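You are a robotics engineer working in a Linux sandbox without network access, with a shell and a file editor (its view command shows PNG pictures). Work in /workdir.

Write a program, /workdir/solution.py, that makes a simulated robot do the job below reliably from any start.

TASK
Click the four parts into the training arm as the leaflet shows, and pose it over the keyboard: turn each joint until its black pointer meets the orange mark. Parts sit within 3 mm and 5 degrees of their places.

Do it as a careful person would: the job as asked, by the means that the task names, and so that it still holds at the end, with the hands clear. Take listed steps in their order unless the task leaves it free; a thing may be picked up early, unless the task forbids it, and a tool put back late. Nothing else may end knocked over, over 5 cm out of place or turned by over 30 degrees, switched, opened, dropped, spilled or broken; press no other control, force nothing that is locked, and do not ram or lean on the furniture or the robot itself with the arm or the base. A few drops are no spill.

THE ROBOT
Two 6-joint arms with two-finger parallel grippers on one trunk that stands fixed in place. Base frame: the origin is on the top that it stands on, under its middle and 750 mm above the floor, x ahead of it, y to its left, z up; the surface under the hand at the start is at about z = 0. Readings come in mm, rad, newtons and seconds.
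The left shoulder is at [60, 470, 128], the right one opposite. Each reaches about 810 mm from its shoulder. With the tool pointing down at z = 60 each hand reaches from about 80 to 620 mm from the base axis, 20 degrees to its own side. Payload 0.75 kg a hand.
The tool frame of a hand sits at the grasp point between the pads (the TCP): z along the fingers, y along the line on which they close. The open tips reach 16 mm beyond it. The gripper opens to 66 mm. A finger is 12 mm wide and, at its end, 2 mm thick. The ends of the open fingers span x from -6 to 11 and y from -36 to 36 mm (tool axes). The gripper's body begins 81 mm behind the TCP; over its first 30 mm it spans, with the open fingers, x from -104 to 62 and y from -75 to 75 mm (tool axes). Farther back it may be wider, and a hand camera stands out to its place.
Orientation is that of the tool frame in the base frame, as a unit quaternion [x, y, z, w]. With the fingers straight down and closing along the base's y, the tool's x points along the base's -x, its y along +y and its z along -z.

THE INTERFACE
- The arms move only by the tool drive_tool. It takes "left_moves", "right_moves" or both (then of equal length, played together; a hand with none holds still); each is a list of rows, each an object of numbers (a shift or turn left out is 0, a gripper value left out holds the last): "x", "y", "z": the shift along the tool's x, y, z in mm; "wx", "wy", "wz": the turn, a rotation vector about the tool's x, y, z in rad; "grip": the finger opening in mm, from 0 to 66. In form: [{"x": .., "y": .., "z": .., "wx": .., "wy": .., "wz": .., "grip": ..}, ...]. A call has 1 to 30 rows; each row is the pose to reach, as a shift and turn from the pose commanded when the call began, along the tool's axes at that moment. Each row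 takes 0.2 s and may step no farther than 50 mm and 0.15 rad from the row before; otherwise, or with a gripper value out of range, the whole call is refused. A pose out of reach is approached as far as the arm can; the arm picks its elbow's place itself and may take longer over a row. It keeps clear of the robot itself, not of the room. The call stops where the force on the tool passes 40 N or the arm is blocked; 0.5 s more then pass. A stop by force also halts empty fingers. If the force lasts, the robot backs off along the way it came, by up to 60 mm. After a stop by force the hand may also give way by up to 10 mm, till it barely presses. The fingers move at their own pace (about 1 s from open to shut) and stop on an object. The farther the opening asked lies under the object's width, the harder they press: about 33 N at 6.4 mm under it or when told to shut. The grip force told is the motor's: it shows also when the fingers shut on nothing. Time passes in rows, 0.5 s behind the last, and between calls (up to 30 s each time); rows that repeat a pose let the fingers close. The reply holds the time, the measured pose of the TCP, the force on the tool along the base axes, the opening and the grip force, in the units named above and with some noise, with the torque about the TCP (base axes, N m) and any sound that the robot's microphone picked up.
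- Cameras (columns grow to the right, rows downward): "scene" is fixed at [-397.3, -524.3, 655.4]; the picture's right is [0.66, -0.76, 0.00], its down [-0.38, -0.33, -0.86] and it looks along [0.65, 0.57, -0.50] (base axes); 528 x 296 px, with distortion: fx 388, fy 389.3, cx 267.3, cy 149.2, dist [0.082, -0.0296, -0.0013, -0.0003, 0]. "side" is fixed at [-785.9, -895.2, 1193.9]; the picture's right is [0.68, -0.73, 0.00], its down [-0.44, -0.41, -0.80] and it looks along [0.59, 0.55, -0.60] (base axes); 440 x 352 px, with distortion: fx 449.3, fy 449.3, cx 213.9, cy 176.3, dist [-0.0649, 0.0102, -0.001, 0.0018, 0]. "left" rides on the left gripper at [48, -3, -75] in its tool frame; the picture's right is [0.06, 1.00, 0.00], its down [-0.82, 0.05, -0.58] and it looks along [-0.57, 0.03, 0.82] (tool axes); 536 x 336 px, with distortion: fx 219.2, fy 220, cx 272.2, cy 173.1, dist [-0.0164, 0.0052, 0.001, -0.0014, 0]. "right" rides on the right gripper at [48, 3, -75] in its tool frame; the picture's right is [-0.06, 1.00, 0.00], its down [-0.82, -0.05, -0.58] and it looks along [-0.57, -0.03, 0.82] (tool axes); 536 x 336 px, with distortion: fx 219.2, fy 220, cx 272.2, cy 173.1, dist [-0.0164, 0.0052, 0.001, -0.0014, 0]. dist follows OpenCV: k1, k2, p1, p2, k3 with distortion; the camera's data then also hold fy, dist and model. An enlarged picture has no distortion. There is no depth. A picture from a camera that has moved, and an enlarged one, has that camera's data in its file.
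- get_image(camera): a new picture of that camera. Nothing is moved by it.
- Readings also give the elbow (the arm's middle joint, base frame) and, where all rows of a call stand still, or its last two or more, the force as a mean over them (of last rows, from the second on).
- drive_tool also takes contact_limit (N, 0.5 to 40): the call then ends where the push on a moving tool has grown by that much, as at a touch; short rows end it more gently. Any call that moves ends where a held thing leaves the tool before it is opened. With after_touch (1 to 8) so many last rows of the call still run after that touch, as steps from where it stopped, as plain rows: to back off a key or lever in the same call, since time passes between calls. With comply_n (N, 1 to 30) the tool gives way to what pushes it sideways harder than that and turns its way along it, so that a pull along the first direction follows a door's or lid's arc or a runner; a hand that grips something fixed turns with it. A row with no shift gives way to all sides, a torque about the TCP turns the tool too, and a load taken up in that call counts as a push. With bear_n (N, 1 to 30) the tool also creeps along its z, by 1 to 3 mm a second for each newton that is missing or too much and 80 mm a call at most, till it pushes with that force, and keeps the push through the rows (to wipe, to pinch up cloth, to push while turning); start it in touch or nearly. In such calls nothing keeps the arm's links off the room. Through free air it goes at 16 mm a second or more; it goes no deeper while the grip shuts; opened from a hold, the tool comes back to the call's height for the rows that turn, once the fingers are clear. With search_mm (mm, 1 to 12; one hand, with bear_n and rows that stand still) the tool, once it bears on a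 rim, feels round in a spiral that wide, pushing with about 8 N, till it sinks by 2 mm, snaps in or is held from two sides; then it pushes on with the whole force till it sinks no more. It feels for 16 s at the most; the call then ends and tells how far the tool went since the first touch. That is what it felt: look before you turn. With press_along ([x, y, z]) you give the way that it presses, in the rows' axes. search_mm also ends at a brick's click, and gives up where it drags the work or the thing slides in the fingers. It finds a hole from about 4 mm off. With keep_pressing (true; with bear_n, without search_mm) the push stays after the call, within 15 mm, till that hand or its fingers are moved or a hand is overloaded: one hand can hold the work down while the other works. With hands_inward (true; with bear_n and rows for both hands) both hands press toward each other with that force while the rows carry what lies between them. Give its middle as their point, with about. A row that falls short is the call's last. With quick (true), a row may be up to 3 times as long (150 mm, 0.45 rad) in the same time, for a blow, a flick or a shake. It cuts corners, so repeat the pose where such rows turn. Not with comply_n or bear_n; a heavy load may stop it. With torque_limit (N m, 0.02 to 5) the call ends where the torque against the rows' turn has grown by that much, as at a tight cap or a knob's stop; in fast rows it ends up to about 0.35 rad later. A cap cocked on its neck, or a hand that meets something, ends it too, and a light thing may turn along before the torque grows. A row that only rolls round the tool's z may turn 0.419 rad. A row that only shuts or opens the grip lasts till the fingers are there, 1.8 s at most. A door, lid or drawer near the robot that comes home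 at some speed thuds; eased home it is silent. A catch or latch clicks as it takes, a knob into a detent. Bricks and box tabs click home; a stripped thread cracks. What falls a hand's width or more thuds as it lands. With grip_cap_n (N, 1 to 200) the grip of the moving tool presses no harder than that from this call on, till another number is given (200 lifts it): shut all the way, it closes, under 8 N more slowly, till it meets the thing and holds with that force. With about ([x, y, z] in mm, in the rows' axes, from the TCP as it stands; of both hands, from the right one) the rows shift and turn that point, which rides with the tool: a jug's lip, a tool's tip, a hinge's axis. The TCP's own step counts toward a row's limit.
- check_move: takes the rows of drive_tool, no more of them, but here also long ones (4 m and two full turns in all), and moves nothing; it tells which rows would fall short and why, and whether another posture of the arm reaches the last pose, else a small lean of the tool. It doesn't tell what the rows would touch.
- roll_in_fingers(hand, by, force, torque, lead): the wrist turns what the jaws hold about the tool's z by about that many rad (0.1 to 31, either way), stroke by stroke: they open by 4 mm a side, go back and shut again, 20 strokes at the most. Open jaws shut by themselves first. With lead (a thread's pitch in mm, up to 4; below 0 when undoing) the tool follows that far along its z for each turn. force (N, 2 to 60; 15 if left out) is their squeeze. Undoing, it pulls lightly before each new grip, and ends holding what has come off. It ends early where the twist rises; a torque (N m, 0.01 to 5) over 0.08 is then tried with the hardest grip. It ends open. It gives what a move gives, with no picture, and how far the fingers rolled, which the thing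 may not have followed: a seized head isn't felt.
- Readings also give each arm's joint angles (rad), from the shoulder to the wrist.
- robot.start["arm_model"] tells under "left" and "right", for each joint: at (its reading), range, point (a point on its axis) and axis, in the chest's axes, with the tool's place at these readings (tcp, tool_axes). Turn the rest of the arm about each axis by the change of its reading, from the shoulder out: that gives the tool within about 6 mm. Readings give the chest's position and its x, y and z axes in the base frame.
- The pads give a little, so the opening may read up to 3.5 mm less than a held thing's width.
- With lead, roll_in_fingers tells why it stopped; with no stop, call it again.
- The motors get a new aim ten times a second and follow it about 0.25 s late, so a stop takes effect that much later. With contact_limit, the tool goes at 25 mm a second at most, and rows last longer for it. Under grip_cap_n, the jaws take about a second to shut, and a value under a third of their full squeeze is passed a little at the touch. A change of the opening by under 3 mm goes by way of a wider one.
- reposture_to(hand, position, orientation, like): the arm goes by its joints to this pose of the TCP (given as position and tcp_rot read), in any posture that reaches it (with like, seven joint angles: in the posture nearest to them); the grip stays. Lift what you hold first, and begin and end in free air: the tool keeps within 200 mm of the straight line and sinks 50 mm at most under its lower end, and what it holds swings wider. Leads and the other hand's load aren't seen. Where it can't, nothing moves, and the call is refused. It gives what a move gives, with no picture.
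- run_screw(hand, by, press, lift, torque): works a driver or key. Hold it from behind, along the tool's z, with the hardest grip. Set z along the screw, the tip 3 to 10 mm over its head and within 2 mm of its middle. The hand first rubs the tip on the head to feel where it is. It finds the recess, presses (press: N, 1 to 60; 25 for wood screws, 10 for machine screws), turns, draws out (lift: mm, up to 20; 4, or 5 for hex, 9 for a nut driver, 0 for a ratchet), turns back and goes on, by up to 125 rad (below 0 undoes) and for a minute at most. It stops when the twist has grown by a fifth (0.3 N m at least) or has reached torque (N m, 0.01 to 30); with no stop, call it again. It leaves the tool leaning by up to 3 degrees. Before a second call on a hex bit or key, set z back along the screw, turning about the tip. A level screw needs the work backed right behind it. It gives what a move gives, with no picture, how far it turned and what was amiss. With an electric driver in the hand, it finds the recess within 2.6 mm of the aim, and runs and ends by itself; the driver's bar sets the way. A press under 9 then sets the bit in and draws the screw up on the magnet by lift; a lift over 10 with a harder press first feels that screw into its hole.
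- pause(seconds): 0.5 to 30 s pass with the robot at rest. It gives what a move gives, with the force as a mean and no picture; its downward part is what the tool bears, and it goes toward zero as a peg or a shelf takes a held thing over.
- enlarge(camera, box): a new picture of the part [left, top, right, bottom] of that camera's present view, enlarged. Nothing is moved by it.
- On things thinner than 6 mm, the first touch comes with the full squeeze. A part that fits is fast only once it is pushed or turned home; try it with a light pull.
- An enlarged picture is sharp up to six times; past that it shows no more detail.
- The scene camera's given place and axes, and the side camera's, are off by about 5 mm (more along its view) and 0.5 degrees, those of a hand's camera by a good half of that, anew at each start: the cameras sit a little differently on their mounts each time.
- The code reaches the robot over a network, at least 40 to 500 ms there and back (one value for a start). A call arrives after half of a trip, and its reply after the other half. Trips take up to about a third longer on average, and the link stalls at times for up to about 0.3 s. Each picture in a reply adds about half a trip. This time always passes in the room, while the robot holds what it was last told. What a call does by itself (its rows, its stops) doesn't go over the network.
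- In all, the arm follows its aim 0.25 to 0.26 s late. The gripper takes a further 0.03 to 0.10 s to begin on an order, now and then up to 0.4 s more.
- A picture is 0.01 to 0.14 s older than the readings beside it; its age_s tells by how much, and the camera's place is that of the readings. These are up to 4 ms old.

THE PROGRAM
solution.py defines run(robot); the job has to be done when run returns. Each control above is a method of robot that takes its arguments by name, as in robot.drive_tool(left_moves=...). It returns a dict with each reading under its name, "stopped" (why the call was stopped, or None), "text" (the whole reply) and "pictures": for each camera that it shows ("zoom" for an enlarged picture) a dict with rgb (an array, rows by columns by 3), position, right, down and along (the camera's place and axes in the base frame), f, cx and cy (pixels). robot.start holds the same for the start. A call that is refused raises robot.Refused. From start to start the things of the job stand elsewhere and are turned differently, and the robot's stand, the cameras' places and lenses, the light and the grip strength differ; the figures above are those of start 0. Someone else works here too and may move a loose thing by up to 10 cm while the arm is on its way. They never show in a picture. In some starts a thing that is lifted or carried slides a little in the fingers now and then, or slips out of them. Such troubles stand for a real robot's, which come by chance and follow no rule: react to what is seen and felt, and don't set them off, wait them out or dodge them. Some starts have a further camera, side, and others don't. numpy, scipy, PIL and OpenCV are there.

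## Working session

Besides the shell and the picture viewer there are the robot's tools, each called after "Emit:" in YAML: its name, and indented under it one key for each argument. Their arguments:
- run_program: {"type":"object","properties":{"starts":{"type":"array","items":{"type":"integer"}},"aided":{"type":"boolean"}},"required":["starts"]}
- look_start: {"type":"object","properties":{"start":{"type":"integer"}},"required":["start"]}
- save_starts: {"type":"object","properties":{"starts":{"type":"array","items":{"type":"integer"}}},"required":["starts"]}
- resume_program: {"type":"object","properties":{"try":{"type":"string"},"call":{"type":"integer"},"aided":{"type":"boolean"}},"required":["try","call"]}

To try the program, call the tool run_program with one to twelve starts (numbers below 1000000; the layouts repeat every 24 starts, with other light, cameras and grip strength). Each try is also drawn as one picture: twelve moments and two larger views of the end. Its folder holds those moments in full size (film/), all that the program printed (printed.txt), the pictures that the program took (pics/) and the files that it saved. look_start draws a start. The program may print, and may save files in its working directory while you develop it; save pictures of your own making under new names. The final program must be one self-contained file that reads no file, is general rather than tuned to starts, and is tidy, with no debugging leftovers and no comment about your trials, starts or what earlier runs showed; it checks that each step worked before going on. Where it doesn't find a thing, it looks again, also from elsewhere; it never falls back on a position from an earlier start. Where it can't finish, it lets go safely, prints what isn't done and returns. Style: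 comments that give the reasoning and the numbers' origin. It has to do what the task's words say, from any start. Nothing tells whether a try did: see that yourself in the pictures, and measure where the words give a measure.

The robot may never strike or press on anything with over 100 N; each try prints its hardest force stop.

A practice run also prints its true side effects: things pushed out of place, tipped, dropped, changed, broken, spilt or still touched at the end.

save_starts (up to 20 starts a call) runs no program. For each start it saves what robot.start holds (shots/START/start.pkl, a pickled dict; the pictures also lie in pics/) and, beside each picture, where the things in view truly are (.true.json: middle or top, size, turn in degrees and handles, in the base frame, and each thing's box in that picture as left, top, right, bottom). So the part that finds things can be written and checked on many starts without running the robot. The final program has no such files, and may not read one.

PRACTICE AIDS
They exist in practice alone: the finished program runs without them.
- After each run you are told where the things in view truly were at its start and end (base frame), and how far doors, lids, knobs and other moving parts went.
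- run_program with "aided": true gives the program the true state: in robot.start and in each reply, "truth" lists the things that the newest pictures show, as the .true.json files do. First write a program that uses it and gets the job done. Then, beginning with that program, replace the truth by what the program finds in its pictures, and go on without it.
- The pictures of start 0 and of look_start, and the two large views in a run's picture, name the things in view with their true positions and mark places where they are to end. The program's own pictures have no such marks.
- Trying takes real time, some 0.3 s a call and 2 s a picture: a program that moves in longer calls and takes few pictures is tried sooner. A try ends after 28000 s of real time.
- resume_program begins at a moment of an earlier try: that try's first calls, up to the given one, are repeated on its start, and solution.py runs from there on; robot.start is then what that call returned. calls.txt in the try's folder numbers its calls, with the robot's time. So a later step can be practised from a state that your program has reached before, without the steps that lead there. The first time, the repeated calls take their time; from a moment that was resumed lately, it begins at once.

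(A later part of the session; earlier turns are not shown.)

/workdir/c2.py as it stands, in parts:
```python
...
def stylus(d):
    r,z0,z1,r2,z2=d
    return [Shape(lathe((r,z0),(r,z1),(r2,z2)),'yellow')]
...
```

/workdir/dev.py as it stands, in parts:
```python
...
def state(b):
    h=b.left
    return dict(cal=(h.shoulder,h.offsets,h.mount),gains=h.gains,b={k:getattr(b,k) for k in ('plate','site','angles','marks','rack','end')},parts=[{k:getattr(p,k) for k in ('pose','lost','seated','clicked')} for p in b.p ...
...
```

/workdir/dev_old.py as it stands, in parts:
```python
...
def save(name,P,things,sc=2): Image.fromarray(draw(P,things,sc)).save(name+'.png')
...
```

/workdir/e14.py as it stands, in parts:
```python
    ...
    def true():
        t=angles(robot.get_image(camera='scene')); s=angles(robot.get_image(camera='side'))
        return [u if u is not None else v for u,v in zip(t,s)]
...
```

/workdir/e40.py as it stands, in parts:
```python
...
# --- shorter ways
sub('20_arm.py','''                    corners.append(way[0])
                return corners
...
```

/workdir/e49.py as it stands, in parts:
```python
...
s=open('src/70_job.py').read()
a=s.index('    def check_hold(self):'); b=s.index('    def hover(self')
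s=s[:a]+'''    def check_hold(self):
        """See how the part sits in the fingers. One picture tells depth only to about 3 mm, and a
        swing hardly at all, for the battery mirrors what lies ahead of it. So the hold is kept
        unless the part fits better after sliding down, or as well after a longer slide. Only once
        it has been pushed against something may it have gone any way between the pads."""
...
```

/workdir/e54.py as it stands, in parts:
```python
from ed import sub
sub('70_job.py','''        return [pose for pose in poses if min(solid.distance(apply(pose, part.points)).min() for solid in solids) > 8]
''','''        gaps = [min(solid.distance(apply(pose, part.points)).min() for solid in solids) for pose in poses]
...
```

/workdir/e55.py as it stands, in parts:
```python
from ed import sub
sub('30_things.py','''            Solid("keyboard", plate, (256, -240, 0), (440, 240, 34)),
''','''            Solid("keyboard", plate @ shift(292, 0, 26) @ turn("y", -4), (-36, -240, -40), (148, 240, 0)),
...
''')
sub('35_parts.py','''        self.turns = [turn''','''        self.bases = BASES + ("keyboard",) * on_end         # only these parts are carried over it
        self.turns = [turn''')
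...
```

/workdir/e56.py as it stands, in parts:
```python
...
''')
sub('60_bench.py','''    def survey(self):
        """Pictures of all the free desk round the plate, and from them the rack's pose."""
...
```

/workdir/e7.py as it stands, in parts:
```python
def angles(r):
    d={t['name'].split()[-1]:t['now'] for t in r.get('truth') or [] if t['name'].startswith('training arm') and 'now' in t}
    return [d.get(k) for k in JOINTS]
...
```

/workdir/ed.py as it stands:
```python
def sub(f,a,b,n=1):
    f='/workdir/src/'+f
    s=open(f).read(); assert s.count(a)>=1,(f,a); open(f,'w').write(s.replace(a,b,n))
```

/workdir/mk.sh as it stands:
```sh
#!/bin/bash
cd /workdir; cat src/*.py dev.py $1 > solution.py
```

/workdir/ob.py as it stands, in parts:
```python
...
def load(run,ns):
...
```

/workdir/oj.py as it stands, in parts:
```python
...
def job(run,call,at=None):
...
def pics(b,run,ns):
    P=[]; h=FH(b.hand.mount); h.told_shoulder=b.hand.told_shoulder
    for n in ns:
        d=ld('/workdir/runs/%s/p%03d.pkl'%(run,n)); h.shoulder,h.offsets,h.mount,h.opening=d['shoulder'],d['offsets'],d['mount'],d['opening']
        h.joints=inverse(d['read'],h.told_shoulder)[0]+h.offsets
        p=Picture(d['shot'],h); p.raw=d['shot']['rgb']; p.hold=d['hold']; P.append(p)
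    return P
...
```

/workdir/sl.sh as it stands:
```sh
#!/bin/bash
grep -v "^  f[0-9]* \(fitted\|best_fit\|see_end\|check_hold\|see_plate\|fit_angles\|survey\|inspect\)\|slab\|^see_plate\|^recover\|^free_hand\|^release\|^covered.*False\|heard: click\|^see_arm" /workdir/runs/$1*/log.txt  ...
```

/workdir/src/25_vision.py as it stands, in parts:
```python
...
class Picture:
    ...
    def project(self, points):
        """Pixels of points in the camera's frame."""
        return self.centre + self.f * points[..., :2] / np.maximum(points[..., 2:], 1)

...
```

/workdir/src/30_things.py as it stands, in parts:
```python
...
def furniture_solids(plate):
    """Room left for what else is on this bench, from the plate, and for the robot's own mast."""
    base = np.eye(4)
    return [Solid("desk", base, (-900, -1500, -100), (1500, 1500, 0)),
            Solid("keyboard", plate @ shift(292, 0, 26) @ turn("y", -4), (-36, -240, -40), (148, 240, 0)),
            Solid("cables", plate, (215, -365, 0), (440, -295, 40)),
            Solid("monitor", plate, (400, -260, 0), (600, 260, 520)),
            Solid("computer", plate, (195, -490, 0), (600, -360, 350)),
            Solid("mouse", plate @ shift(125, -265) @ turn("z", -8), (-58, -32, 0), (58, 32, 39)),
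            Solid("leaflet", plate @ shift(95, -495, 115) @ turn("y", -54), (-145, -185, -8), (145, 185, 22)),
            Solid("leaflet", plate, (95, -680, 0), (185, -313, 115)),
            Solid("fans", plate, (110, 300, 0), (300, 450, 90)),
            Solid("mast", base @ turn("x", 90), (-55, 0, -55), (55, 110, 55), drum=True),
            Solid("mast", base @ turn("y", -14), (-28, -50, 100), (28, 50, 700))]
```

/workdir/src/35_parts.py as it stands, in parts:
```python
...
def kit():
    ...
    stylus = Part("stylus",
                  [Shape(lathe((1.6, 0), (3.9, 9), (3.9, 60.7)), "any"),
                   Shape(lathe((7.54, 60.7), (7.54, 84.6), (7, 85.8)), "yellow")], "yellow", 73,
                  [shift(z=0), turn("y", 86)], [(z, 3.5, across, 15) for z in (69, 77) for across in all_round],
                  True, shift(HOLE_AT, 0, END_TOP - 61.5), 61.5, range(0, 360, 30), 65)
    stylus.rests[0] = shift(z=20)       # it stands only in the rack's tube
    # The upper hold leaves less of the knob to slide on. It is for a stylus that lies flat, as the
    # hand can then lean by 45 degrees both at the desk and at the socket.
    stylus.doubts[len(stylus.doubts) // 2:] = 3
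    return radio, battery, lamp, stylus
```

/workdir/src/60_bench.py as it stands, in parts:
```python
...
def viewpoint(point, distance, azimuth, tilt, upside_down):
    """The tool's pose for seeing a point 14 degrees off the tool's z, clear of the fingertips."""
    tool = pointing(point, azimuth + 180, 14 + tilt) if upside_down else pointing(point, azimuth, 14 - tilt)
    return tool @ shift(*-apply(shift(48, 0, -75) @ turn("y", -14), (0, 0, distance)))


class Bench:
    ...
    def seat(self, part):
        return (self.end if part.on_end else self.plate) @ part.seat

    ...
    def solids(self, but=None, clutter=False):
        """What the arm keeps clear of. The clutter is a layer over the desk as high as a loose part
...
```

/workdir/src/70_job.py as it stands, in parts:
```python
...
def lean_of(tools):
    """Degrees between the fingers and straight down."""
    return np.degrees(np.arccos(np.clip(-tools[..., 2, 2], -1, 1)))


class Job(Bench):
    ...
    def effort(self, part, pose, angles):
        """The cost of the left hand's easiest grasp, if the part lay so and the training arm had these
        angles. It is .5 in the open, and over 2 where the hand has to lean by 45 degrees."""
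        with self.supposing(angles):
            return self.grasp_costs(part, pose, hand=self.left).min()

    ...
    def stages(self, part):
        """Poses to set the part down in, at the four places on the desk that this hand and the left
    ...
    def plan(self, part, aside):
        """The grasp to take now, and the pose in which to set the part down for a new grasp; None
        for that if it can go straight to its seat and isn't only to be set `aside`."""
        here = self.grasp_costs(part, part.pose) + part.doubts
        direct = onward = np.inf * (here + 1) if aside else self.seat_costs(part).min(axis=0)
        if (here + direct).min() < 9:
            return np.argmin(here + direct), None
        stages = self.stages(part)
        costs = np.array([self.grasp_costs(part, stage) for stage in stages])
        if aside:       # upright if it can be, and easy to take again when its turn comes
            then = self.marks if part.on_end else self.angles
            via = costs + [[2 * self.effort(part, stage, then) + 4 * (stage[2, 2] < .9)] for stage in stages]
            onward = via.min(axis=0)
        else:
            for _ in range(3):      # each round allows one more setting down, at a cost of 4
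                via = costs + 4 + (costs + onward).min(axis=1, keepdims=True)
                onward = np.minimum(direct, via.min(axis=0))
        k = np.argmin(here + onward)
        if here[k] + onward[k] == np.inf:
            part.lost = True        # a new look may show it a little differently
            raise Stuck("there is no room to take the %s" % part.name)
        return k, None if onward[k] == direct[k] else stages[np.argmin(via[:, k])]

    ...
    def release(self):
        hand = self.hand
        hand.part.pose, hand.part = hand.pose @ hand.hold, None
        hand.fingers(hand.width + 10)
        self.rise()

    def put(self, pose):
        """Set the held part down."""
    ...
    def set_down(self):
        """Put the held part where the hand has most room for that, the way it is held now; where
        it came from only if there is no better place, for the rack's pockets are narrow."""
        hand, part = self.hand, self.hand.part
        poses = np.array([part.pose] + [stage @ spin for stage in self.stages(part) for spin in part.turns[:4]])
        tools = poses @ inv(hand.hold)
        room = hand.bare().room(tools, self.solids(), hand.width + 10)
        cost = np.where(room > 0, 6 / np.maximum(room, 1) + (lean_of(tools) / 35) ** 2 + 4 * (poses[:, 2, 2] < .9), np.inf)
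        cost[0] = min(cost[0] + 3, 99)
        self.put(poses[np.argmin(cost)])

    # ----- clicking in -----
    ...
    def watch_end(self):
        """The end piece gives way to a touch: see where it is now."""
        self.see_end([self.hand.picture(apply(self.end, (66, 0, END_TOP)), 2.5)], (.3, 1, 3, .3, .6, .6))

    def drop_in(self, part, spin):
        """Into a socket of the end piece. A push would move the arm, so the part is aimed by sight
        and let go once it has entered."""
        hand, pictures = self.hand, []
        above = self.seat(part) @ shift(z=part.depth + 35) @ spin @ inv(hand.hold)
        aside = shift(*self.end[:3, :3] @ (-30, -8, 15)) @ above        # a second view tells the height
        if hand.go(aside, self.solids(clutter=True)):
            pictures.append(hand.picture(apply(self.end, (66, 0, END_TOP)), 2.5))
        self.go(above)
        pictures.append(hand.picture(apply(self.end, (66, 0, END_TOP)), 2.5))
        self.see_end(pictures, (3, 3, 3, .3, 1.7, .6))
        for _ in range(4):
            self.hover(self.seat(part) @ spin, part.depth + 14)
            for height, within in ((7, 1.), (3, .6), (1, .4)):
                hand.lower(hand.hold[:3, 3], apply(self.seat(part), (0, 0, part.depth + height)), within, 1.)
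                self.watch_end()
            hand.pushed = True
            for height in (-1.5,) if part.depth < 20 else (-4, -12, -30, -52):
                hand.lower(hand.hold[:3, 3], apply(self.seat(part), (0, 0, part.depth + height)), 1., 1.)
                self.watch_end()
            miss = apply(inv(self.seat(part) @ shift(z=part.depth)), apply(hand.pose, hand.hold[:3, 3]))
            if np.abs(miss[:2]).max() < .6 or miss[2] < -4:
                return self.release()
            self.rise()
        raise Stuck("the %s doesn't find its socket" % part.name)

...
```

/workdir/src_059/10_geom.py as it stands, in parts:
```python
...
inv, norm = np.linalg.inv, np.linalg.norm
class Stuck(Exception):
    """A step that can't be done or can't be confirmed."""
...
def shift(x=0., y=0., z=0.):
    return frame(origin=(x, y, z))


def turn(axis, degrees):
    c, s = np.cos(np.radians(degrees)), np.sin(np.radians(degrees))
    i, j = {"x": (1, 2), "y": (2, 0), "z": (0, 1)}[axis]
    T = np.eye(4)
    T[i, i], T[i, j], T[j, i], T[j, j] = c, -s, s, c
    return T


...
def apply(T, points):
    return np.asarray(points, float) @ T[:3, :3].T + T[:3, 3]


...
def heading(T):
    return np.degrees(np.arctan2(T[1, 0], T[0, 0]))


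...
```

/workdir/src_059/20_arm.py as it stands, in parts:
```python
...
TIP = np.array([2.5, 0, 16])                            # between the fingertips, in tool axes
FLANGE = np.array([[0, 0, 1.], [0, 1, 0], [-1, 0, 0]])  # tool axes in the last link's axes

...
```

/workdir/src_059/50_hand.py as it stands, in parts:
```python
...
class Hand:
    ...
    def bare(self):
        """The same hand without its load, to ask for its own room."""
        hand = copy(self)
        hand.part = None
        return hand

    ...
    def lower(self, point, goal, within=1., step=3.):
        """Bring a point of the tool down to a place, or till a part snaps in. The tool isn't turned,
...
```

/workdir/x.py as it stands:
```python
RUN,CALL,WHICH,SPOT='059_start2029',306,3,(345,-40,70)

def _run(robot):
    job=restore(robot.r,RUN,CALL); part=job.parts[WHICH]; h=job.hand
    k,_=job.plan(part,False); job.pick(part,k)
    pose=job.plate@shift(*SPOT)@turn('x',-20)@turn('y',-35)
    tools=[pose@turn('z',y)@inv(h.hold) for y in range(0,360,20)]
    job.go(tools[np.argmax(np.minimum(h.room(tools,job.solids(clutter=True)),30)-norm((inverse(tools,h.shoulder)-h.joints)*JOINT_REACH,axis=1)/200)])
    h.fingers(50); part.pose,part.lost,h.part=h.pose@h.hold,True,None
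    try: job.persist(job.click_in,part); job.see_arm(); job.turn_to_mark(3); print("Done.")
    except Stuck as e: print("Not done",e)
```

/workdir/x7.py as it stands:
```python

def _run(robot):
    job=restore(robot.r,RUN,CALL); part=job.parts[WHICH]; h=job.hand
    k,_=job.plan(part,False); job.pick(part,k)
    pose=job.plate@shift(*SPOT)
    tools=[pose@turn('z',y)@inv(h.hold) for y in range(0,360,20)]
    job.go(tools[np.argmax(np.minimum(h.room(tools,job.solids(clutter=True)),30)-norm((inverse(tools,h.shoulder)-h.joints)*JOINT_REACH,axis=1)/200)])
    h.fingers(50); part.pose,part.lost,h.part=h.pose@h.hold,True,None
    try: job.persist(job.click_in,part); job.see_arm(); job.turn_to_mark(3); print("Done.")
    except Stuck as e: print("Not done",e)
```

View /workdir/v/a.png

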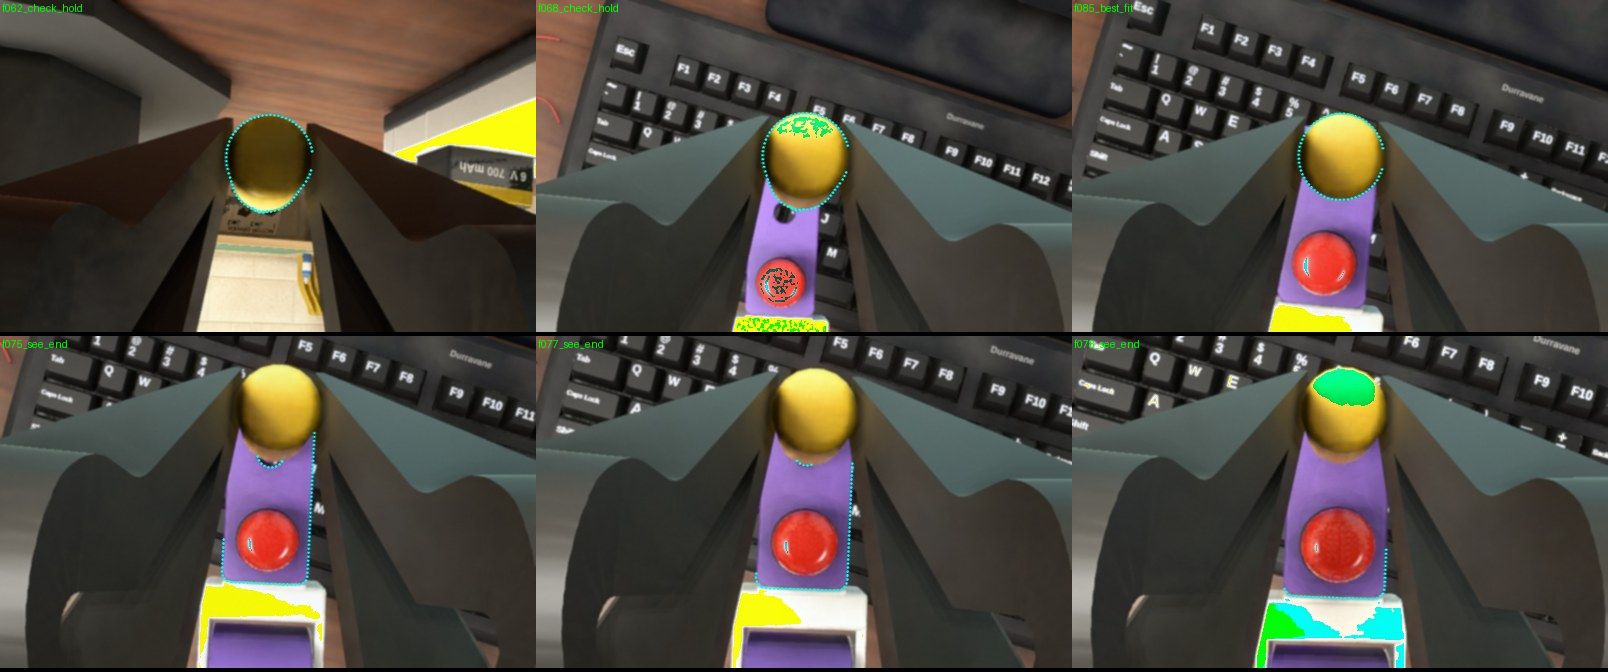

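```bash
cd /workdir; cat q18.py; cp -r src src_064; cat > e57.py <<'E'
from ed import sub
sub('35_parts.py','''    stylus.doubts[len(stylus.doubts) // 2:] = 3
''','''    stylus.doubts[len(stylus.doubts) // 2:] = 3
    # With the hand's camera within 14 degrees of its axis, the knob hides both the tip and the hole.
    eyes = stylus.grasps[:, :3] @ np.r_[EYE, 1] - stylus.middle
    stylus.doubts += 2 * (eyes[:, 2] > np.cos(np.radians(14)) * norm(eyes, axis=1))
''')
sub('20_arm.py','''FLANGE =''','''EYE = np.array([48, 0, -75.])                           # the hand's camera, to 3 mm
FLANGE =''')
sub('60_bench.py','shift(48, 0, -75)','shift(*EYE)')
sub('70_job.py','(costs + onward).min(axis=1, keepdims=True)','(costs + part.doubts + onward).min(axis=1, keepdims=True)')
sub('70_job.py','''            hand.pushed = True
            for height in (-1.5,) if part.depth < 20 else (-4, -12, -30, -52):
                hand.lower(hand.hold[:3, 3], apply(self.seat(part), (0, 0, part.depth + height)), 1., 1.)
                self.watch_end()
            miss = apply(inv(self.seat(part) @ shift(z=part.depth)), apply(hand.pose, hand.hold[:3, 3]))
            if np.abs(miss[:2]).max() < .6 or miss[2] < -4:
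                return self.release()
''','''            hand.pushed, long = True, part.depth > 20
            for height in (-4, -12, -21, -30, -52) if long else (-1.5,):
                level = self.seat(part)[2, 3]
                hand.lower(hand.hold[:3, 3], apply(self.seat(part), (0, 0, part.depth + height)), 1., 1.)
                self.watch_end()
                miss = apply(inv(self.seat(part) @ shift(z=part.depth)), apply(hand.pose, hand.hold[:3, 3]))
                # The end piece sinks by up to 5 mm as the stylus' point slides in over the rim. If it
                # sinks more, the point has missed; if it sinks later, the shaft is held askew and binds.
                if level - self.seat(part)[2, 3] > (2 if miss[2] < -15 else 6):
                    break
            if miss[2] < -15 if long else miss[2] < -4 or np.abs(miss[:2]).max() < .6:
                return self.release()
''')
sub('70_job.py','''        it came from only if there is no better place, for the rack's pockets are narrow."""
        hand, part = self.hand, self.hand.part
        poses = np.array([part.pose] + [stage @ spin for stage in self.stages(part) for spin in part.turns[:4]])
        tools = poses @ inv(hand.hold)
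        room = hand.bare().room(tools, self.solids(), hand.width + 10)
        cost = np.where(room > 0, 6 / np.maximum(room, 1) + (lean_of(tools) / 35) ** 2 + 4 * (poses[:, 2, 2] < .9), np.inf)
        cost[0] = min(cost[0] + 3, 99)
        self.put(poses[np.argmin(cost)])
''','''        it came from only if there is no better place, for the rack's pockets are narrow. If the hand
        has no room at either, the part is stood on an edge, from which it tips by as little as can be."""
        hand, part = self.hand, self.hand.part
        flat = [stage @ spin for stage in self.stages(part) for spin in part.turns]
        poses = np.array([part.pose] + flat)
        tools = poses @ inv(hand.hold)
        room = hand.bare().room(tools, self.solids(), hand.width + 10)
        cost = np.where(room > 0, 6 / np.maximum(room, 1) + (lean_of(tools) / 35) ** 2 + 4 * (poses[:, 2, 2] < .9), np.inf)
        cost[0] = min(cost[0] + 3, 99) if hand.bare().room(shift(z=8) @ tools[0], self.solids())[0] > 1 else np.inf
        if cost.min() < np.inf:
            return self.put(poses[np.argmin(cost)])
        for tilt in (10, 25, 45, 70):
            poses = [pose @ inv(hand.hold) @ turn("y", way * tilt) @ hand.hold for pose in flat for way in (-1, 1)]
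            poses = np.array([shift(z=-apply(pose, part.skin)[:, 2].min()) @ pose for pose in poses])
            room = hand.bare().room(poses @ inv(hand.hold), self.solids(), hand.width + 10)
            if room.max() > 3:
                return self.put(poses[np.argmax(room)])
        raise Stuck("there is no room to set the %s down" % part.name)
''')
E
python3 e57.py; ./mk.sh; cat vl.py | head -20
```

```text
from oj import *
import time
rng=np.random.default_rng(int(sys.argv[2]))
run=sys.argv[1]
st=max(int(re.findall(r'state(\d+)',f)[0]) for f in glob.glob('runs/%s/state*.pkl'%run))
b=job(run,st); p=b.parts[3]; p.seated=False; p.lost=False
p.pose=b.rack@shift(100,0,19); print('in tube',b.plan(p,False)[0],len(p.grasps))
for i in range(16):
    while True:
        xy=rng.uniform((60,-200),(250,200)); p.pose=b.plate@shift(*xy)@turn('z',rng.uniform(0,360))@p.rests[1]
        if min(s.distance(apply(p.pose,p.skin)).min() for s in b.solids('stylus') if s.name!='desk')>0: break
    t=time.time(); out=[np.round(xy),'eff %.1f'%b.effort(p,p.pose,b.angles)]
    if b.effort(p,p.pose,b.angles)<np.inf:
      for r in range(4):
        try: k,s=b.plan(p,False)
        except Stuck: out.append('STUCK'); p.lost=False; break
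        out.append('k%d lean %.0f'%(k,lean_of(p.pose@p.grasps[k])))
        if s is None:
            sp=p.turns[np.argmin(b.seat_costs(p)[:,k])]; T=b.seat(p)@sp@p.grasps[k]; out.append('seat lean %.0f cost %.1f'%(lean_of(T),b.seat_costs(p)[:,k].min())); break
        p.pose=shift(*rng.normal(size=2)*2)@s@turn('y',rng.normal()*.5)@turn('x',rng.normal()*2); out.append('-> %s'%np.round(apply(inv(b.plate)@s,p.middle)[:2]))
    print(*out,'%.0fs'%(time.time()-t))
"offline helpers for the vision code"
import glob,pickle,sys
from PIL import Image
exec(''.join(open(f).read() for f in sorted(glob.glob('/workdir/src/*.py'))))
np.set_printoptions(precision=2,suppress=True,linewidth=170)
def ld(f): return pickle.load(open(f,'rb'))
NOM=frame(np.array([[0.06,1,0],[-0.82,0.05,-0.58],[-0.57,0.03,0.82]]).T,(48,-3,-75))
class FH:
    def __init__(s,mount,shoulder=(60,470,128.)): s.offsets=np.zeros(6); s.mount=mount.copy(); s.nominal=mount.copy(); s.shoulder=s.told_shoulder=shift(*shoulder); s.told_mount=mount.copy(); s.pictures=[]; s.part=None; s.gains=np.ones(3); s.spare=0
def pic(p,h):
    h.joints=inverse(p['read'],h.told_shoulder)[0]+h.offsets; h.opening=p['opening']
    P=Picture(p,h); P.opening=p['opening']; P.raw=p['rgb']; P.tag=p.get('tag'); P.truth=p.get('truth'); return P
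def dataset(run):
    D=ld('/workdir/runs/%s/data.pkl'%run); s=D['start']
    M=D['mount']; u,_,vt=np.linalg.svd(M[:3,:3]); M[:3,:3]=u@vt
    h=FH(M,np.add(s['arm_model']['left']['point'][1],s['chest position']))
    return D,h,{p['tag']:pic(p,h) for p in D['data']}
def draw(P,things,sc=2,edges=0,crop=None):
    im=cv2.resize(P.raw,None,fx=sc,fy=sc,interpolation=cv2.INTER_CUBIC)
    for shapes,pose in things:
```

```bash
cd /workdir; python3 q18.py 059_start2029 1; python3 q18.py 059_start2031 2
```

```text
in tube 217 3456
[157. 180.] eff 1.0 k38 lean 1 -> [140. 150.] k1787 lean 51 seat lean 33 cost 2.7 20s
[203.  15.] eff 2.3 k22 lean 39 -> [ 80. 180.] k1785 lean 46 seat lean 38 cost 3.3 17s
[246. 185.] eff inf 0s
[178. 111.] eff inf 0s
[222.  37.] eff inf 0s
[190. 115.] eff 1.4 k1787 lean 51 seat lean 33 cost 2.7 11s
[222. 145.] eff 1.2 k37 lean 4 -> [140. 150.] k1787 lean 51 seat lean 33 cost 2.7 18s
[197. 134.] eff 1.2 k1787 lean 51 seat lean 33 cost 2.7 14s
[101.  56.] eff inf 0s
[217. 154.] eff 1.1 k37 lean 4 -> [ 80. 180.] k1785 lean 45 seat lean 38 cost 3.3 21s
[131. -73.] eff 1.0 k38 lean 1 -> [140. 150.] k1787 lean 51 seat lean 33 cost 2.7 19s
[132.  90.] eff 2.7 k22 lean 39 -> [ 80. 180.] k1785 lean 46 seat lean 38 cost 3.3 17s
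[125.  17.] eff inf 0s
[140.  66.] eff inf 0s
[171. 136.] eff 1.1 k39 lean 1 -> [ 80. 180.] k1780 lean 37 seat lean 48 cost 10.1 19s
[207. 116.] eff 1.7 k31 lean 19 -> [ 80. 180.] k1785 lean 46 seat lean 38 cost 3.3 20s
in tube 938 3456
[110. -81.] eff 1.0 k38 lean 1 -> [170. 180.] k1787 lean 52 seat lean 33 cost 2.7 18s
[ 70. -90.] eff 2.0 k1777 lean 26 -> [110. 180.] k1787 lean 51 seat lean 33 cost 2.7 15s
[190. -43.] eff 1.2 k37 lean 4 -> [110. 180.] k1787 lean 51 seat lean 33 cost 2.7 17s
[120. 170.] eff 1.0 k1785 lean 46 seat lean 38 cost 3.4 9s
[ 98. 154.] eff 1.0 k38 lean 1 -> [110. 180.] k1787 lean 51 seat lean 33 cost 2.7 15s
[173. 145.] eff 1.2 k43 lean 11 -> [110. 180.] k1787 lean 51 seat lean 33 cost 2.7 15s
[193. -17.] eff 1.6 k48 lean 26 -> [170. 180.] k1787 lean 52 seat lean 33 cost 2.7 16s
[206. -37.] eff 1.2 k37 lean 4 -> [110. 180.] k1787 lean 51 seat lean 33 cost 2.7 14s
[153.  48.] eff inf 0s
[177.   3.] eff inf 0s
[103.  76.] eff inf 0s
[ 209. -195.] eff inf 0s
[ 62. 131.] eff 1.0 k1787 lean 51 seat lean 33 cost 2.7 9s
[ 71. 193.] eff 1.0 k38 lean 1 -> [-10. 150.] k1787 lean 51 seat lean 33 cost 2.7 14s
[100. -24.] eff inf 0s
[177. -86.] eff 1.0 k38 lean 1 -> [110. 180.] k1785 lean 47 seat lean 38 cost 3.4 13s
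```

```bash
cd /workdir; cp src_064/35_parts.py src_064/20_arm.py src_064/60_bench.py src/; (echo "RUN,CALL,WHICH,SPOT='059_start2029',306,3,(345,-40,70)"; sed "s/pose=job.plate@shift(\*SPOT)/pose=job.plate@shift(*SPOT)@turn('x',-20)@turn('y',-35)/" x7.py) > x.py; ./mk.sh x.py; python3 -c "import ast;ast.parse(open('solution.py').read())"
```

```text
(no output)
```

Emit:
resume_program:
  try: "059_start2029"
  call: 306
  aided: true

```text
start 2029: the program ran to its end; ended at 2283 s after 564 calls; force stops 0; side effects: none; picture: runs/065_start2029/film.png
truly, at the start (base frame, mm): battery pack middle [169.0, 52.0, 25.0], turned -3.0 degrees; radio receiver middle [286.0, 125.0, 25.0], turned -32.0 degrees; signal lamp middle [352.0, 142.0, 16.0], turned 17.0 degrees; stylus middle [351.0, 42.0, 63.0], turned -3.0 degrees; usb stick middle [372.0, -192.0, 154.0], turned -177.0 degrees; left mouse button middle [322.0, -44.0, 23.0], slid to -0.0 (shut 0.0, open 1.0); training arm shoulder middle [192.0, 210.0, 196.0], turned to 0.0 degrees (shut -30.0, open 75.0); scroll wheel middle [325.0, -59.0, 22.0], turned to -0.0 degrees (shut 0.0, open 360.0); right mouse button middle [318.0, -73.0, 23.0], slid to -0.0 (shut 0.0, open 1.0); training arm elbow middle [192.0, 274.0, 166.0], turned to 45.0 degrees (shut -75.0, open 45.0); disc tray middle [451.0, -214.0, 262.0], slid to 0.0 (shut 0.0, open 130.0); mouse middle [295.0, -55.0, 18.0], turned -98.0 degrees; training arm wrist middle [192.0, 348.0, 145.0], turned to -45.0 degrees (shut -75.0, open 75.0); keypad point key middle [469.0, 21.0, 20.0], slid to -0.0 (shut 0.0, open 4.0); keypad enter key middle [479.0, 2.0, 21.0], slid to -0.0 (shut 0.0, open 4.0); keypad zero key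 middle [468.0, 49.0, 20.0], slid to -0.0 (shut 0.0, open 4.0)
truly, at the end (base frame, mm): battery pack middle [120.0, 246.0, 33.0], turned -91.0 degrees; radio receiver middle [120.0, 168.0, 39.0], turned -90.0 degrees; signal lamp middle [465.0, 283.0, 148.0], turned -75.0 degrees; stylus middle [420.0, 155.0, 6.0], turned -163.0 degrees; training arm elbow middle [385.0, 262.0, 140.0], turned to -44.4 degrees (shut -75.0, open 45.0); training arm shoulder middle [272.0, 232.0, 148.0], turned to 60.1 degrees (shut -30.0, open 75.0); training arm wrist middle [464.0, 283.0, 132.0], turned to -15.5 degrees (shut -75.0, open 75.0); training arm leaflet middle [265.0, -285.0, 115.0], turned -90.0 degrees; left alt key middle [461.0, 356.0, 20.0], slid to -0.0 (shut 0.0, open 4.0); left system key middle [460.0, 380.0, 20.0], slid to -0.0 (shut 0.0, open 4.0); letter x key middle [480.0, 350.0, 22.0], slid to -0.0 (shut 0.0, open 4.0); space key middle [462.0, 290.0, 20.0], slid to -0.0 (shut 0.0, open 4.0); letter z key middle [480.0, 369.0, 22.0], slid to -0.0 (shut 0.0, open 4.0); letter c key middle [480.0, 331.0, 22.0], slid to -0.0 (shut 0.0, open 4.0); letter v key middle [481.0, 312.0, 22.0], slid to -0.0 (shut 0.0, open 4.0); left shift key middle [479.0, 400.0, 22.0], slid to -0.0 (shut 0.0, open 4.0)
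truly, parts that move: left mouse button slides from 0 (shut) to 1 (open) mm: -0 at the start, -0 to -0 on the way, -0 at the end; training arm shoulder turns from -30 (shut) to 75 (open) degrees: 0 at the start, 0 to 60.1 on the way, 60.1 at the end; scroll wheel turns from 0 (shut) to 360 (open) degrees: -0 at the start, -0 to -0 on the way, -0 at the end; right mouse button slides from 0 (shut) to 1 (open) mm: -0 at the start, -0 to -0 on the way, -0 at the end; training arm elbow turns from -75 (shut) to 45 (open) degrees: 45 at the start, -44.4 to 45 on the way, -44.4 at the end; disc tray slides from 0 (shut) to 130 (open) mm: 0 at the start, 0 to 0 on the way, 0 at the end; training arm wrist turns from -75 (shut) to 75 (open) degrees: -45 at the start, -45 to -15.5 on the way, -15.5 at the end; keypad point key slides from 0 (shut) to 4 (open) mm: -0 at the start, -0 to -0 on the way, -0 at the end
```

```bash
cd /workdir; ./sl.sh 065 200 80
```

```text
plan(stylus, False) c308-308 t680 -> (1513, None)
  f001 pick 1.00 [-1.07, 0.38, -0.02, -0.06, 0.02, 0.03] [1]
check_hold() c319-320 t702 -> None [ 1.6  0.1 82.1] y149.9 t179.9
pick(stylus, 1513) c308-320 t702 -> True
identify(stylus, [478.8 201.8 119. ]) c323-328 t722 -> False [521.2 182.3  71.6] y145.7 t39.8 | stylus [420.0, 155.0, 6.0][-163.0, 86]
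survey() c328-349 t772 -> None [255.8  57.9  -0. ] y-3.4 t0.0
likely_places(stylus) c349-349 t772 -> ([405. 192.  20.], [351. 162.  95.], [348. 270.  95.]) 
identify(stylus, [405. 192.  20.]) c349-358 t801 -> True [439.9 124.3   2.8] y110.6 t86.5 | stylus [420.0, 155.0, 6.0][-163.0, 86]
change_to(.) c358-359 t807 -> None
  f032 calibrate 0.74 [173.43, 204.83, 0.38] [17, 18, 19, 20]
  f033 calibrate 0.81 [167.77, 211.59, 0.04, 15.13, 60.17, -43.64, -16.22] [18, 19, 20, 21]
  f034 calibrate 0.81 [167.59, 211.42, 0.03, 15.16, 60.27, -43.8, -15.98] [19, 20, 21, 22]
  f035 calibrate 0.80 [167.43, 211.04, 0.0, 15.12, 60.32, -43.84, -16.08] [20, 21, 22, 23]
  f036 calibrate 0.79 [167.54, 211.05, -0.0, 15.02, 60.27, -44.26, -15.1] [21, 22, 23, 24]
  f037 calibrate 0.80 [167.36, 209.95, 0.02, 14.95, 60.33, -44.21, -15.73] [22, 23, 24, 25]
calibrate_right(stylus) c359-386 t885 -> None
identify(stylus, [414.2 192.5   7.2]) c386-393 t904 -> True [438.2 122.9   4.6] y110.9 t86.6 | stylus [420.0, 155.0, 6.0][-163.0, 86]
plan(stylus, True) c393-393 t904 STUCK there is no room to take the stylus
get_at(stylus) c358-393 t904 STUCK there is no room to take the stylus
change_to(.) c395-397 t921 -> None
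identify(stylus, [412.2 190.9   9. ]) c407-417 t969 -> True [441.  125.    1.9] y111.8 t85.2 | stylus [420.0, 155.0, 6.0][-163.0, 86]
change_to(.) c417-419 t977 -> None
identify(stylus, [413.9 192.5   8. ]) c419-428 t1003 -> True [439.6 123.5   3.5] y110.9 t86.7 | stylus [420.0, 155.0, 6.0][-163.0, 86]
plan(stylus, True) c428-428 t1003 STUCK there is no room to take the stylus
get_at(stylus) c417-428 t1003 STUCK there is no room to take the stylus
change_to(.) c430-432 t1019 -> None
identify(stylus, [413.6 191.6   7.7]) c443-453 t1070 -> True [441.3 124.7   2.7] y111.9 t85.7 | stylus [420.0, 155.0, 6.0][-163.0, 86]
change_to(.) c453-455 t1077 -> None
identify(stylus, [414.1 192.3   8.2]) c455-464 t1103 -> True [439.3 123.1   3.6] y110.9 t86.8 | stylus [420.0, 155.0, 6.0][-163.0, 86]
plan(stylus, True) c464-464 t1103 STUCK there is no room to take the stylus
get_at(stylus) c453-464 t1103 STUCK there is no room to take the stylus
change_to(.) c466-468 t1120 -> None
identify(stylus, [413.3 191.2   7.6]) c478-488 t1170 -> True [441.1 124.8   3.1] y111.9 t86.0 | stylus [420.0, 155.0, 6.0][-163.0, 86]
change_to(.) c488-490 t1177 -> None
identify(stylus, [413.9 192.3   8.2]) c490-499 t1204 -> True [440.3 124.    2.8] y111.2 t86.5 | stylus [420.0, 155.0, 6.0][-163.0, 86]
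plan(stylus, True) c499-499 t1204 STUCK there is no room to take the stylus
get_at(stylus) c488-499 t1204 STUCK there is no room to take the stylus
change_to(.) c501-503 t1221 -> None
identify(stylus, [413.9 192.    7.3]) c513-523 t1271 -> True [441.2 124.7   2.7] y111.9 t85.7 | stylus [420.0, 155.0, 6.0][-163.0, 86]
change_to(.) c523-525 t1278 -> None
identify(stylus, [414.  192.3   8.2]) c525-534 t1304 -> True [440.  123.9   2.9] y111.4 t86.4 | stylus [420.0, 155.0, 6.0][-163.0, 86]
plan(stylus, True) c534-534 t1304 STUCK there is no room to take the stylus
get_at(stylus) c523-534 t1304 STUCK there is no room to take the stylus
change_to(.) c536-538 t1321 -> None
identify(stylus, [413.4 191.7   7.5]) c549-559 t1373 -> True [441.4 125.    2.6] y112.0 t85.4 | stylus [420.0, 155.0, 6.0][-163.0, 86]
change_to(.) c559-561 t1380 -> None
identify(stylus, [414.2 192.5   8.5]) c561-571 t1407 -> True [439.6 123.5   3.3] y110.8 t86.8 | stylus [420.0, 155.0, 6.0][-163.0, 86]
plan(stylus, True) c571-571 t1407 STUCK there is no room to take the stylus
get_at(stylus) c559-571 t1407 STUCK there is no room to take the stylus
change_to(.) c573-575 t1425 -> None
identify(stylus, [413.8 191.7   7.4]) c586-596 t1478 -> True [441.3 124.8   2.7] y112.0 t85.7 | stylus [420.0, 155.0, 6.0][-163.0, 86]
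change_to(.) c596-598 t1486 -> None
identify(stylus, [414.1 192.3   8.2]) c598-607 t1512 -> True [439.8 123.6   3.3] y110.9 t86.7 | stylus [420.0, 155.0, 6.0][-163.0, 86]
plan(stylus, True) c607-607 t1512 STUCK there is no room to take the stylus
get_at(stylus) c596-607 t1512 STUCK there is no room to take the stylus
change_to(.) c609-611 t1531 -> None
identify(stylus, [413.9 191.7   7.5]) c621-631 t1581 -> True [442.6 125.6   1. ] y113.0 t84.3 | stylus [420.0, 155.0, 6.0][-163.0, 86]
change_to(.) c631-633 t1589 -> None
identify(stylus, [414.2 192.4   8.2]) c633-642 t1615 -> True [439.8 123.7   3.1] y111.0 t86.7 | stylus [420.0, 155.0, 6.0][-163.0, 86]
plan(stylus, True) c642-642 t1615 STUCK there is no room to take the stylus
get_at(stylus) c631-642 t1615 STUCK there is no room to take the stylus
change_to(.) c644-646 t1632 -> None
identify(stylus, [413.7 191.7   7.3]) c656-667 t1684 -> True [441.2 124.9   2.7] y111.8 t85.7 | stylus [420.0, 155.0, 6.0][-163.0, 86]
change_to(.) c667-669 t1692 -> None
identify(stylus, [414.2 192.5   8.2]) c669-678 t1718 -> True [438.5 123.1   4.3] y110.5 t86.9 | stylus [420.0, 155.0, 6.0][-163.0, 86]
plan(stylus, True) c678-678 t1718 STUCK there is no room to take the stylus
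get_at(stylus) c667-678 t1718 STUCK there is no room to take the stylus
change_to(.) c680-682 t1736 -> None
identify(stylus, [412.9 191.3   8.3]) c692-702 t1788 -> True [442.7 125.5   1.5] y113.2 t84.7 | stylus [420.0, 155.0, 6.0][-163.0, 86]
change_to(.) c702-704 t1795 -> None
identify(stylus, [414.  192.3   8.2]) c704-713 t1821 -> True [440.1 123.6   2.9] y111.4 t86.4 | stylus [420.0, 155.0, 6.0][-163.0, 86]
plan(stylus, True) c713-713 t1821 STUCK there is no room to take the stylus
get_at(stylus) c702-713 t1821 STUCK there is no room to take the stylus
change_to(.) c715-717 t1838 -> None
identify(stylus, [413.6 191.5   7.5]) c727-737 t1889 -> True [440.9 124.6   2.9] y111.8 t85.8 | stylus [420.0, 155.0, 6.0][-163.0, 86]
change_to(.) c737-739 t1896 -> None
identify(stylus, [414.  192.3   8.3]) c739-748 t1923 -> True [439.8 123.3   3.3] y111.1 t86.5 | stylus [420.0, 155.0, 6.0][-163.0, 86]
plan(stylus, True) c748-748 t1923 STUCK there is no room to take the stylus
get_at(stylus) c737-748 t1923 STUCK there is no room to take the stylus
change_to(.) c750-752 t1942 -> None
```

View /workdir/runs/065_start2029/film.png

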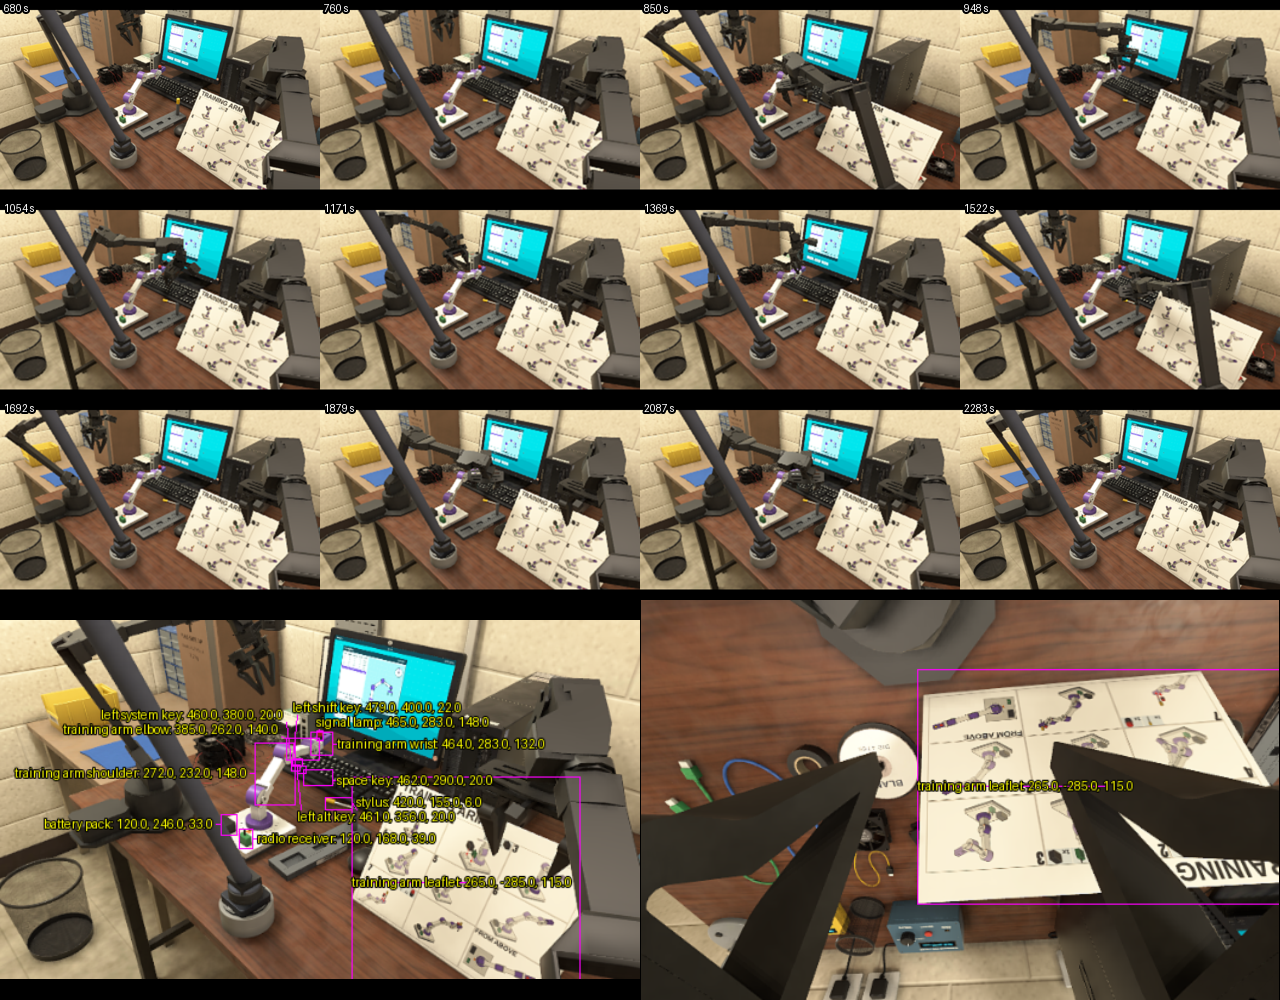

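```bash
cd /workdir; cat > q21.py <<'E'
from oj import *
b=job('065_start2029',min(int(re.findall(r'state(\d+)',f)[0]) for f in glob.glob('runs/065_start2029/state*.pkl')))
print(b.site[:3,3],heading(b.site))
ims=[]
for n in (13,14,15,11,12,9):
    P=pics(b,'065_start2029',[n])[0]; im=np.ascontiguousarray(P.raw)
    for x,z,c in ((256,0,(255,0,0)),(270,0,(0,255,0)),(270,15,(0,255,255))):
        pts=apply(b.site,[(x,y,z) for y in range(-260,261,6)]); s=apply(inv(P.camera),pts)
        for u in P.project(s)[s[:,2]>10]: cv2.circle(im,tuple(int(k) for k in u),1,c,-1)
    ims.append(im[:336,:536])
Image.fromarray(np.vstack([np.hstack([np.pad(i,((0,336-i.shape[0]),(0,536-i.shape[1]),(0,0))) for i in ims[k:k+3]]) for k in (0,3)])).save('v/a.png')
E
python3 q21.py
```

```text
[174.61 214.97   0.  ] 0.9920793501036932
```

View /workdir/v/a.png

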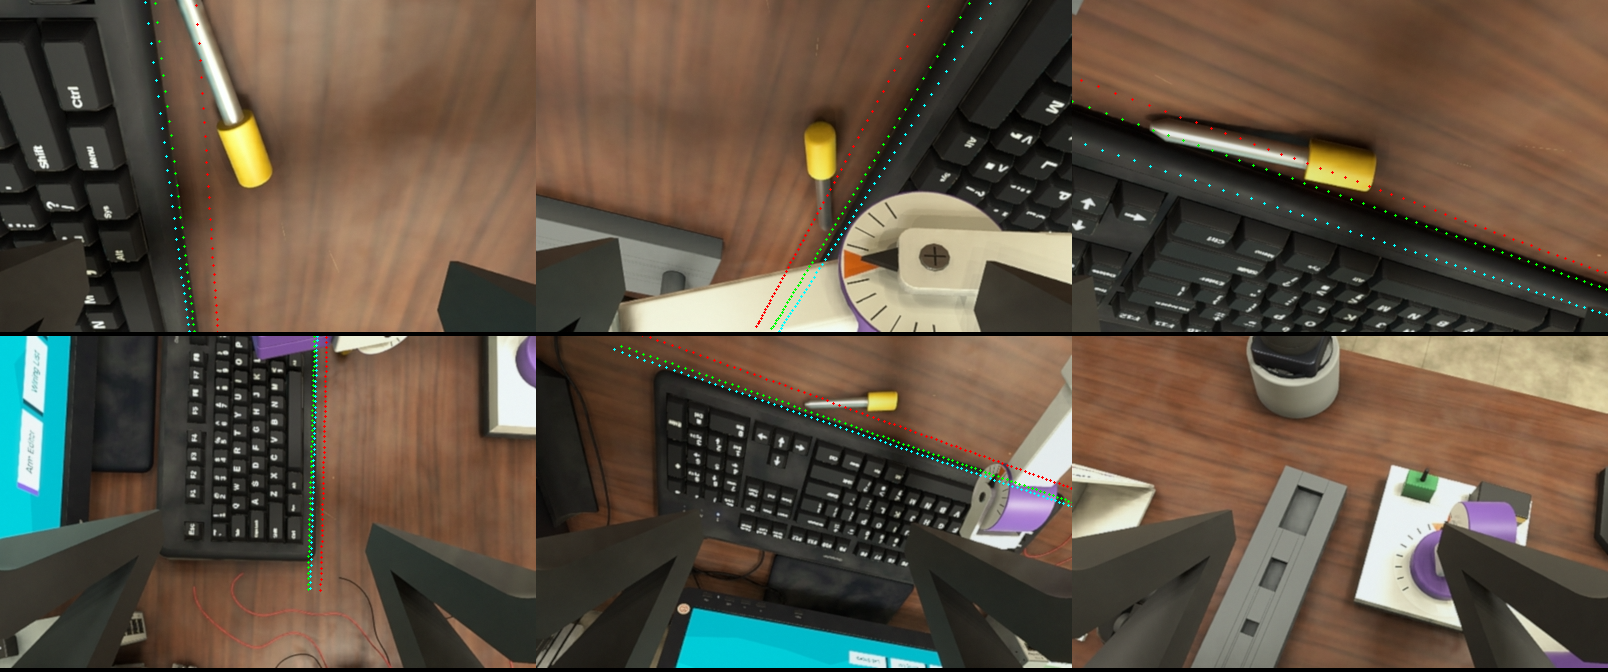

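```bash
cd /workdir; python3 - <<'E'
import glob,json,collections
R=collections.defaultdict(set)
for d in sorted(glob.glob('shots/*'),key=lambda s:int(s.split('/')[1])):
    T={}
    for f in glob.glob(d+'/pics/*.true.json'):
        for t in json.load(open(f))['things']: T[t['name']]=t
    ks={k:v['centre'] for k,v in T.items() if k in('space key','keyboard','keypad enter key','letter z key')}
    sh=T.get('training arm turret',T.get('training arm',{})).get('centre')
    print(d,ks,sh,[k for k in T if 'training' in k][:0])
E
```

```text
shots/0 {'keypad enter key': [479.0, 2.0, 21.0]} None []
shots/1 {} None []
shots/2 {'keypad enter key': [479.0, 2.0, 21.0]} None []
shots/3 {'keypad enter key': [479.0, -48.0, 21.0]} None []
shots/5 {'space key': [462.0, 290.0, 20.0]} None []
shots/6 {'keypad enter key': [479.0, 2.0, 21.0]} None []
shots/7 {'space key': [462.0, 340.0, 20.0]} None []
shots/8 {'space key': [462.0, 240.0, 20.0]} [192.0, 160.0, 68.0] []
shots/9 {} None []
shots/10 {'keypad enter key': [479.0, 2.0, 21.0]} None []
shots/11 {'keypad enter key': [479.0, 2.0, 21.0]} None []
shots/12 {} None []
shots/14 {'keypad enter key': [479.0, 2.0, 21.0]} None []
shots/15 {'keypad enter key': [479.0, -48.0, 21.0]} None []
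shots/16 {'keypad enter key': [479.0, 2.0, 21.0]} None []
shots/17 {} None []
shots/18 {} None []
shots/19 {} None []
shots/20 {'keypad enter key': [479.0, -48.0, 21.0]} None []
shots/21 {'keypad enter key': [479.0, 2.0, 21.0]} None []
shots/22 {} None []
shots/23 {'keypad enter key': [479.0, -48.0, 21.0]} None []
shots/28 {'keypad enter key': [479.0, 2.0, 21.0]} None []
shots/1008 {} [192.0, 210.0, 68.0] []
shots/1009 {} None []
shots/1010 {'keypad enter key': [479.0, 2.0, 21.0]} None []
shots/1011 {'keypad enter key': [479.0, -48.0, 21.0]} None []
shots/1013 {'space key': [462.0, 290.0, 20.0]} [192.0, 210.0, 68.0] []
shots/1014 {'keypad enter key': [479.0, 2.0, 21.0]} None []
shots/1015 {'letter z key': [480.0, 419.0, 22.0]} None []
shots/1016 {} [192.0, 160.0, 68.0] []
shots/1017 {} [192.0, 260.0, 68.0] []
shots/1018 {'keypad enter key': [479.0, 2.0, 21.0]} None []
shots/1019 {} None []
shots/1020 {} [192.0, 210.0, 68.0] []
shots/1023 {'space key': [462.0, 240.0, 20.0]} [192.0, 160.0, 68.0] []
shots/1024 {'keypad enter key': [479.0, 2.0, 21.0]} [192.0, 210.0, 68.0] []
shots/1026 {'keypad enter key': [479.0, 2.0, 21.0]} None []
shots/1028 {'space key': [462.0, 240.0, 20.0]} [192.0, 160.0, 68.0] []
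shots/1029 {'space key': [462.0, 290.0, 20.0]} None []
```

```bash
cd /workdir; python3 - <<'E'
from ed import sub
sub('30_things.py','(-36, -240, -40)','(-24, -240, -40)')
E
cat > q22.py <<'E'
from oj import *
b=job('065_start2029',min(int(re.findall(r'state(\d+)',f)[0]) for f in glob.glob('runs/065_start2029/state*.pkl')))
p=b.parts[3]; p.lost=False; p.seated=False
p.pose=shift(440.5,124.5,3.0)@turn('z',111.3)@turn('y',86)
print(b.effort(p,p.pose,b.angles),[b.effort(p,p.pose,np.r_[t,b.angles[1:]]) for t in (45,60,90)])
E
python3 q22.py
```

```text
inf [np.float64(1.2587747837118584), np.float64(1.2587747837118584), np.float64(1.2587747837118584)]
```

```bash
cd /workdir; ./mk.sh x.py
```

```text
(no output)
```

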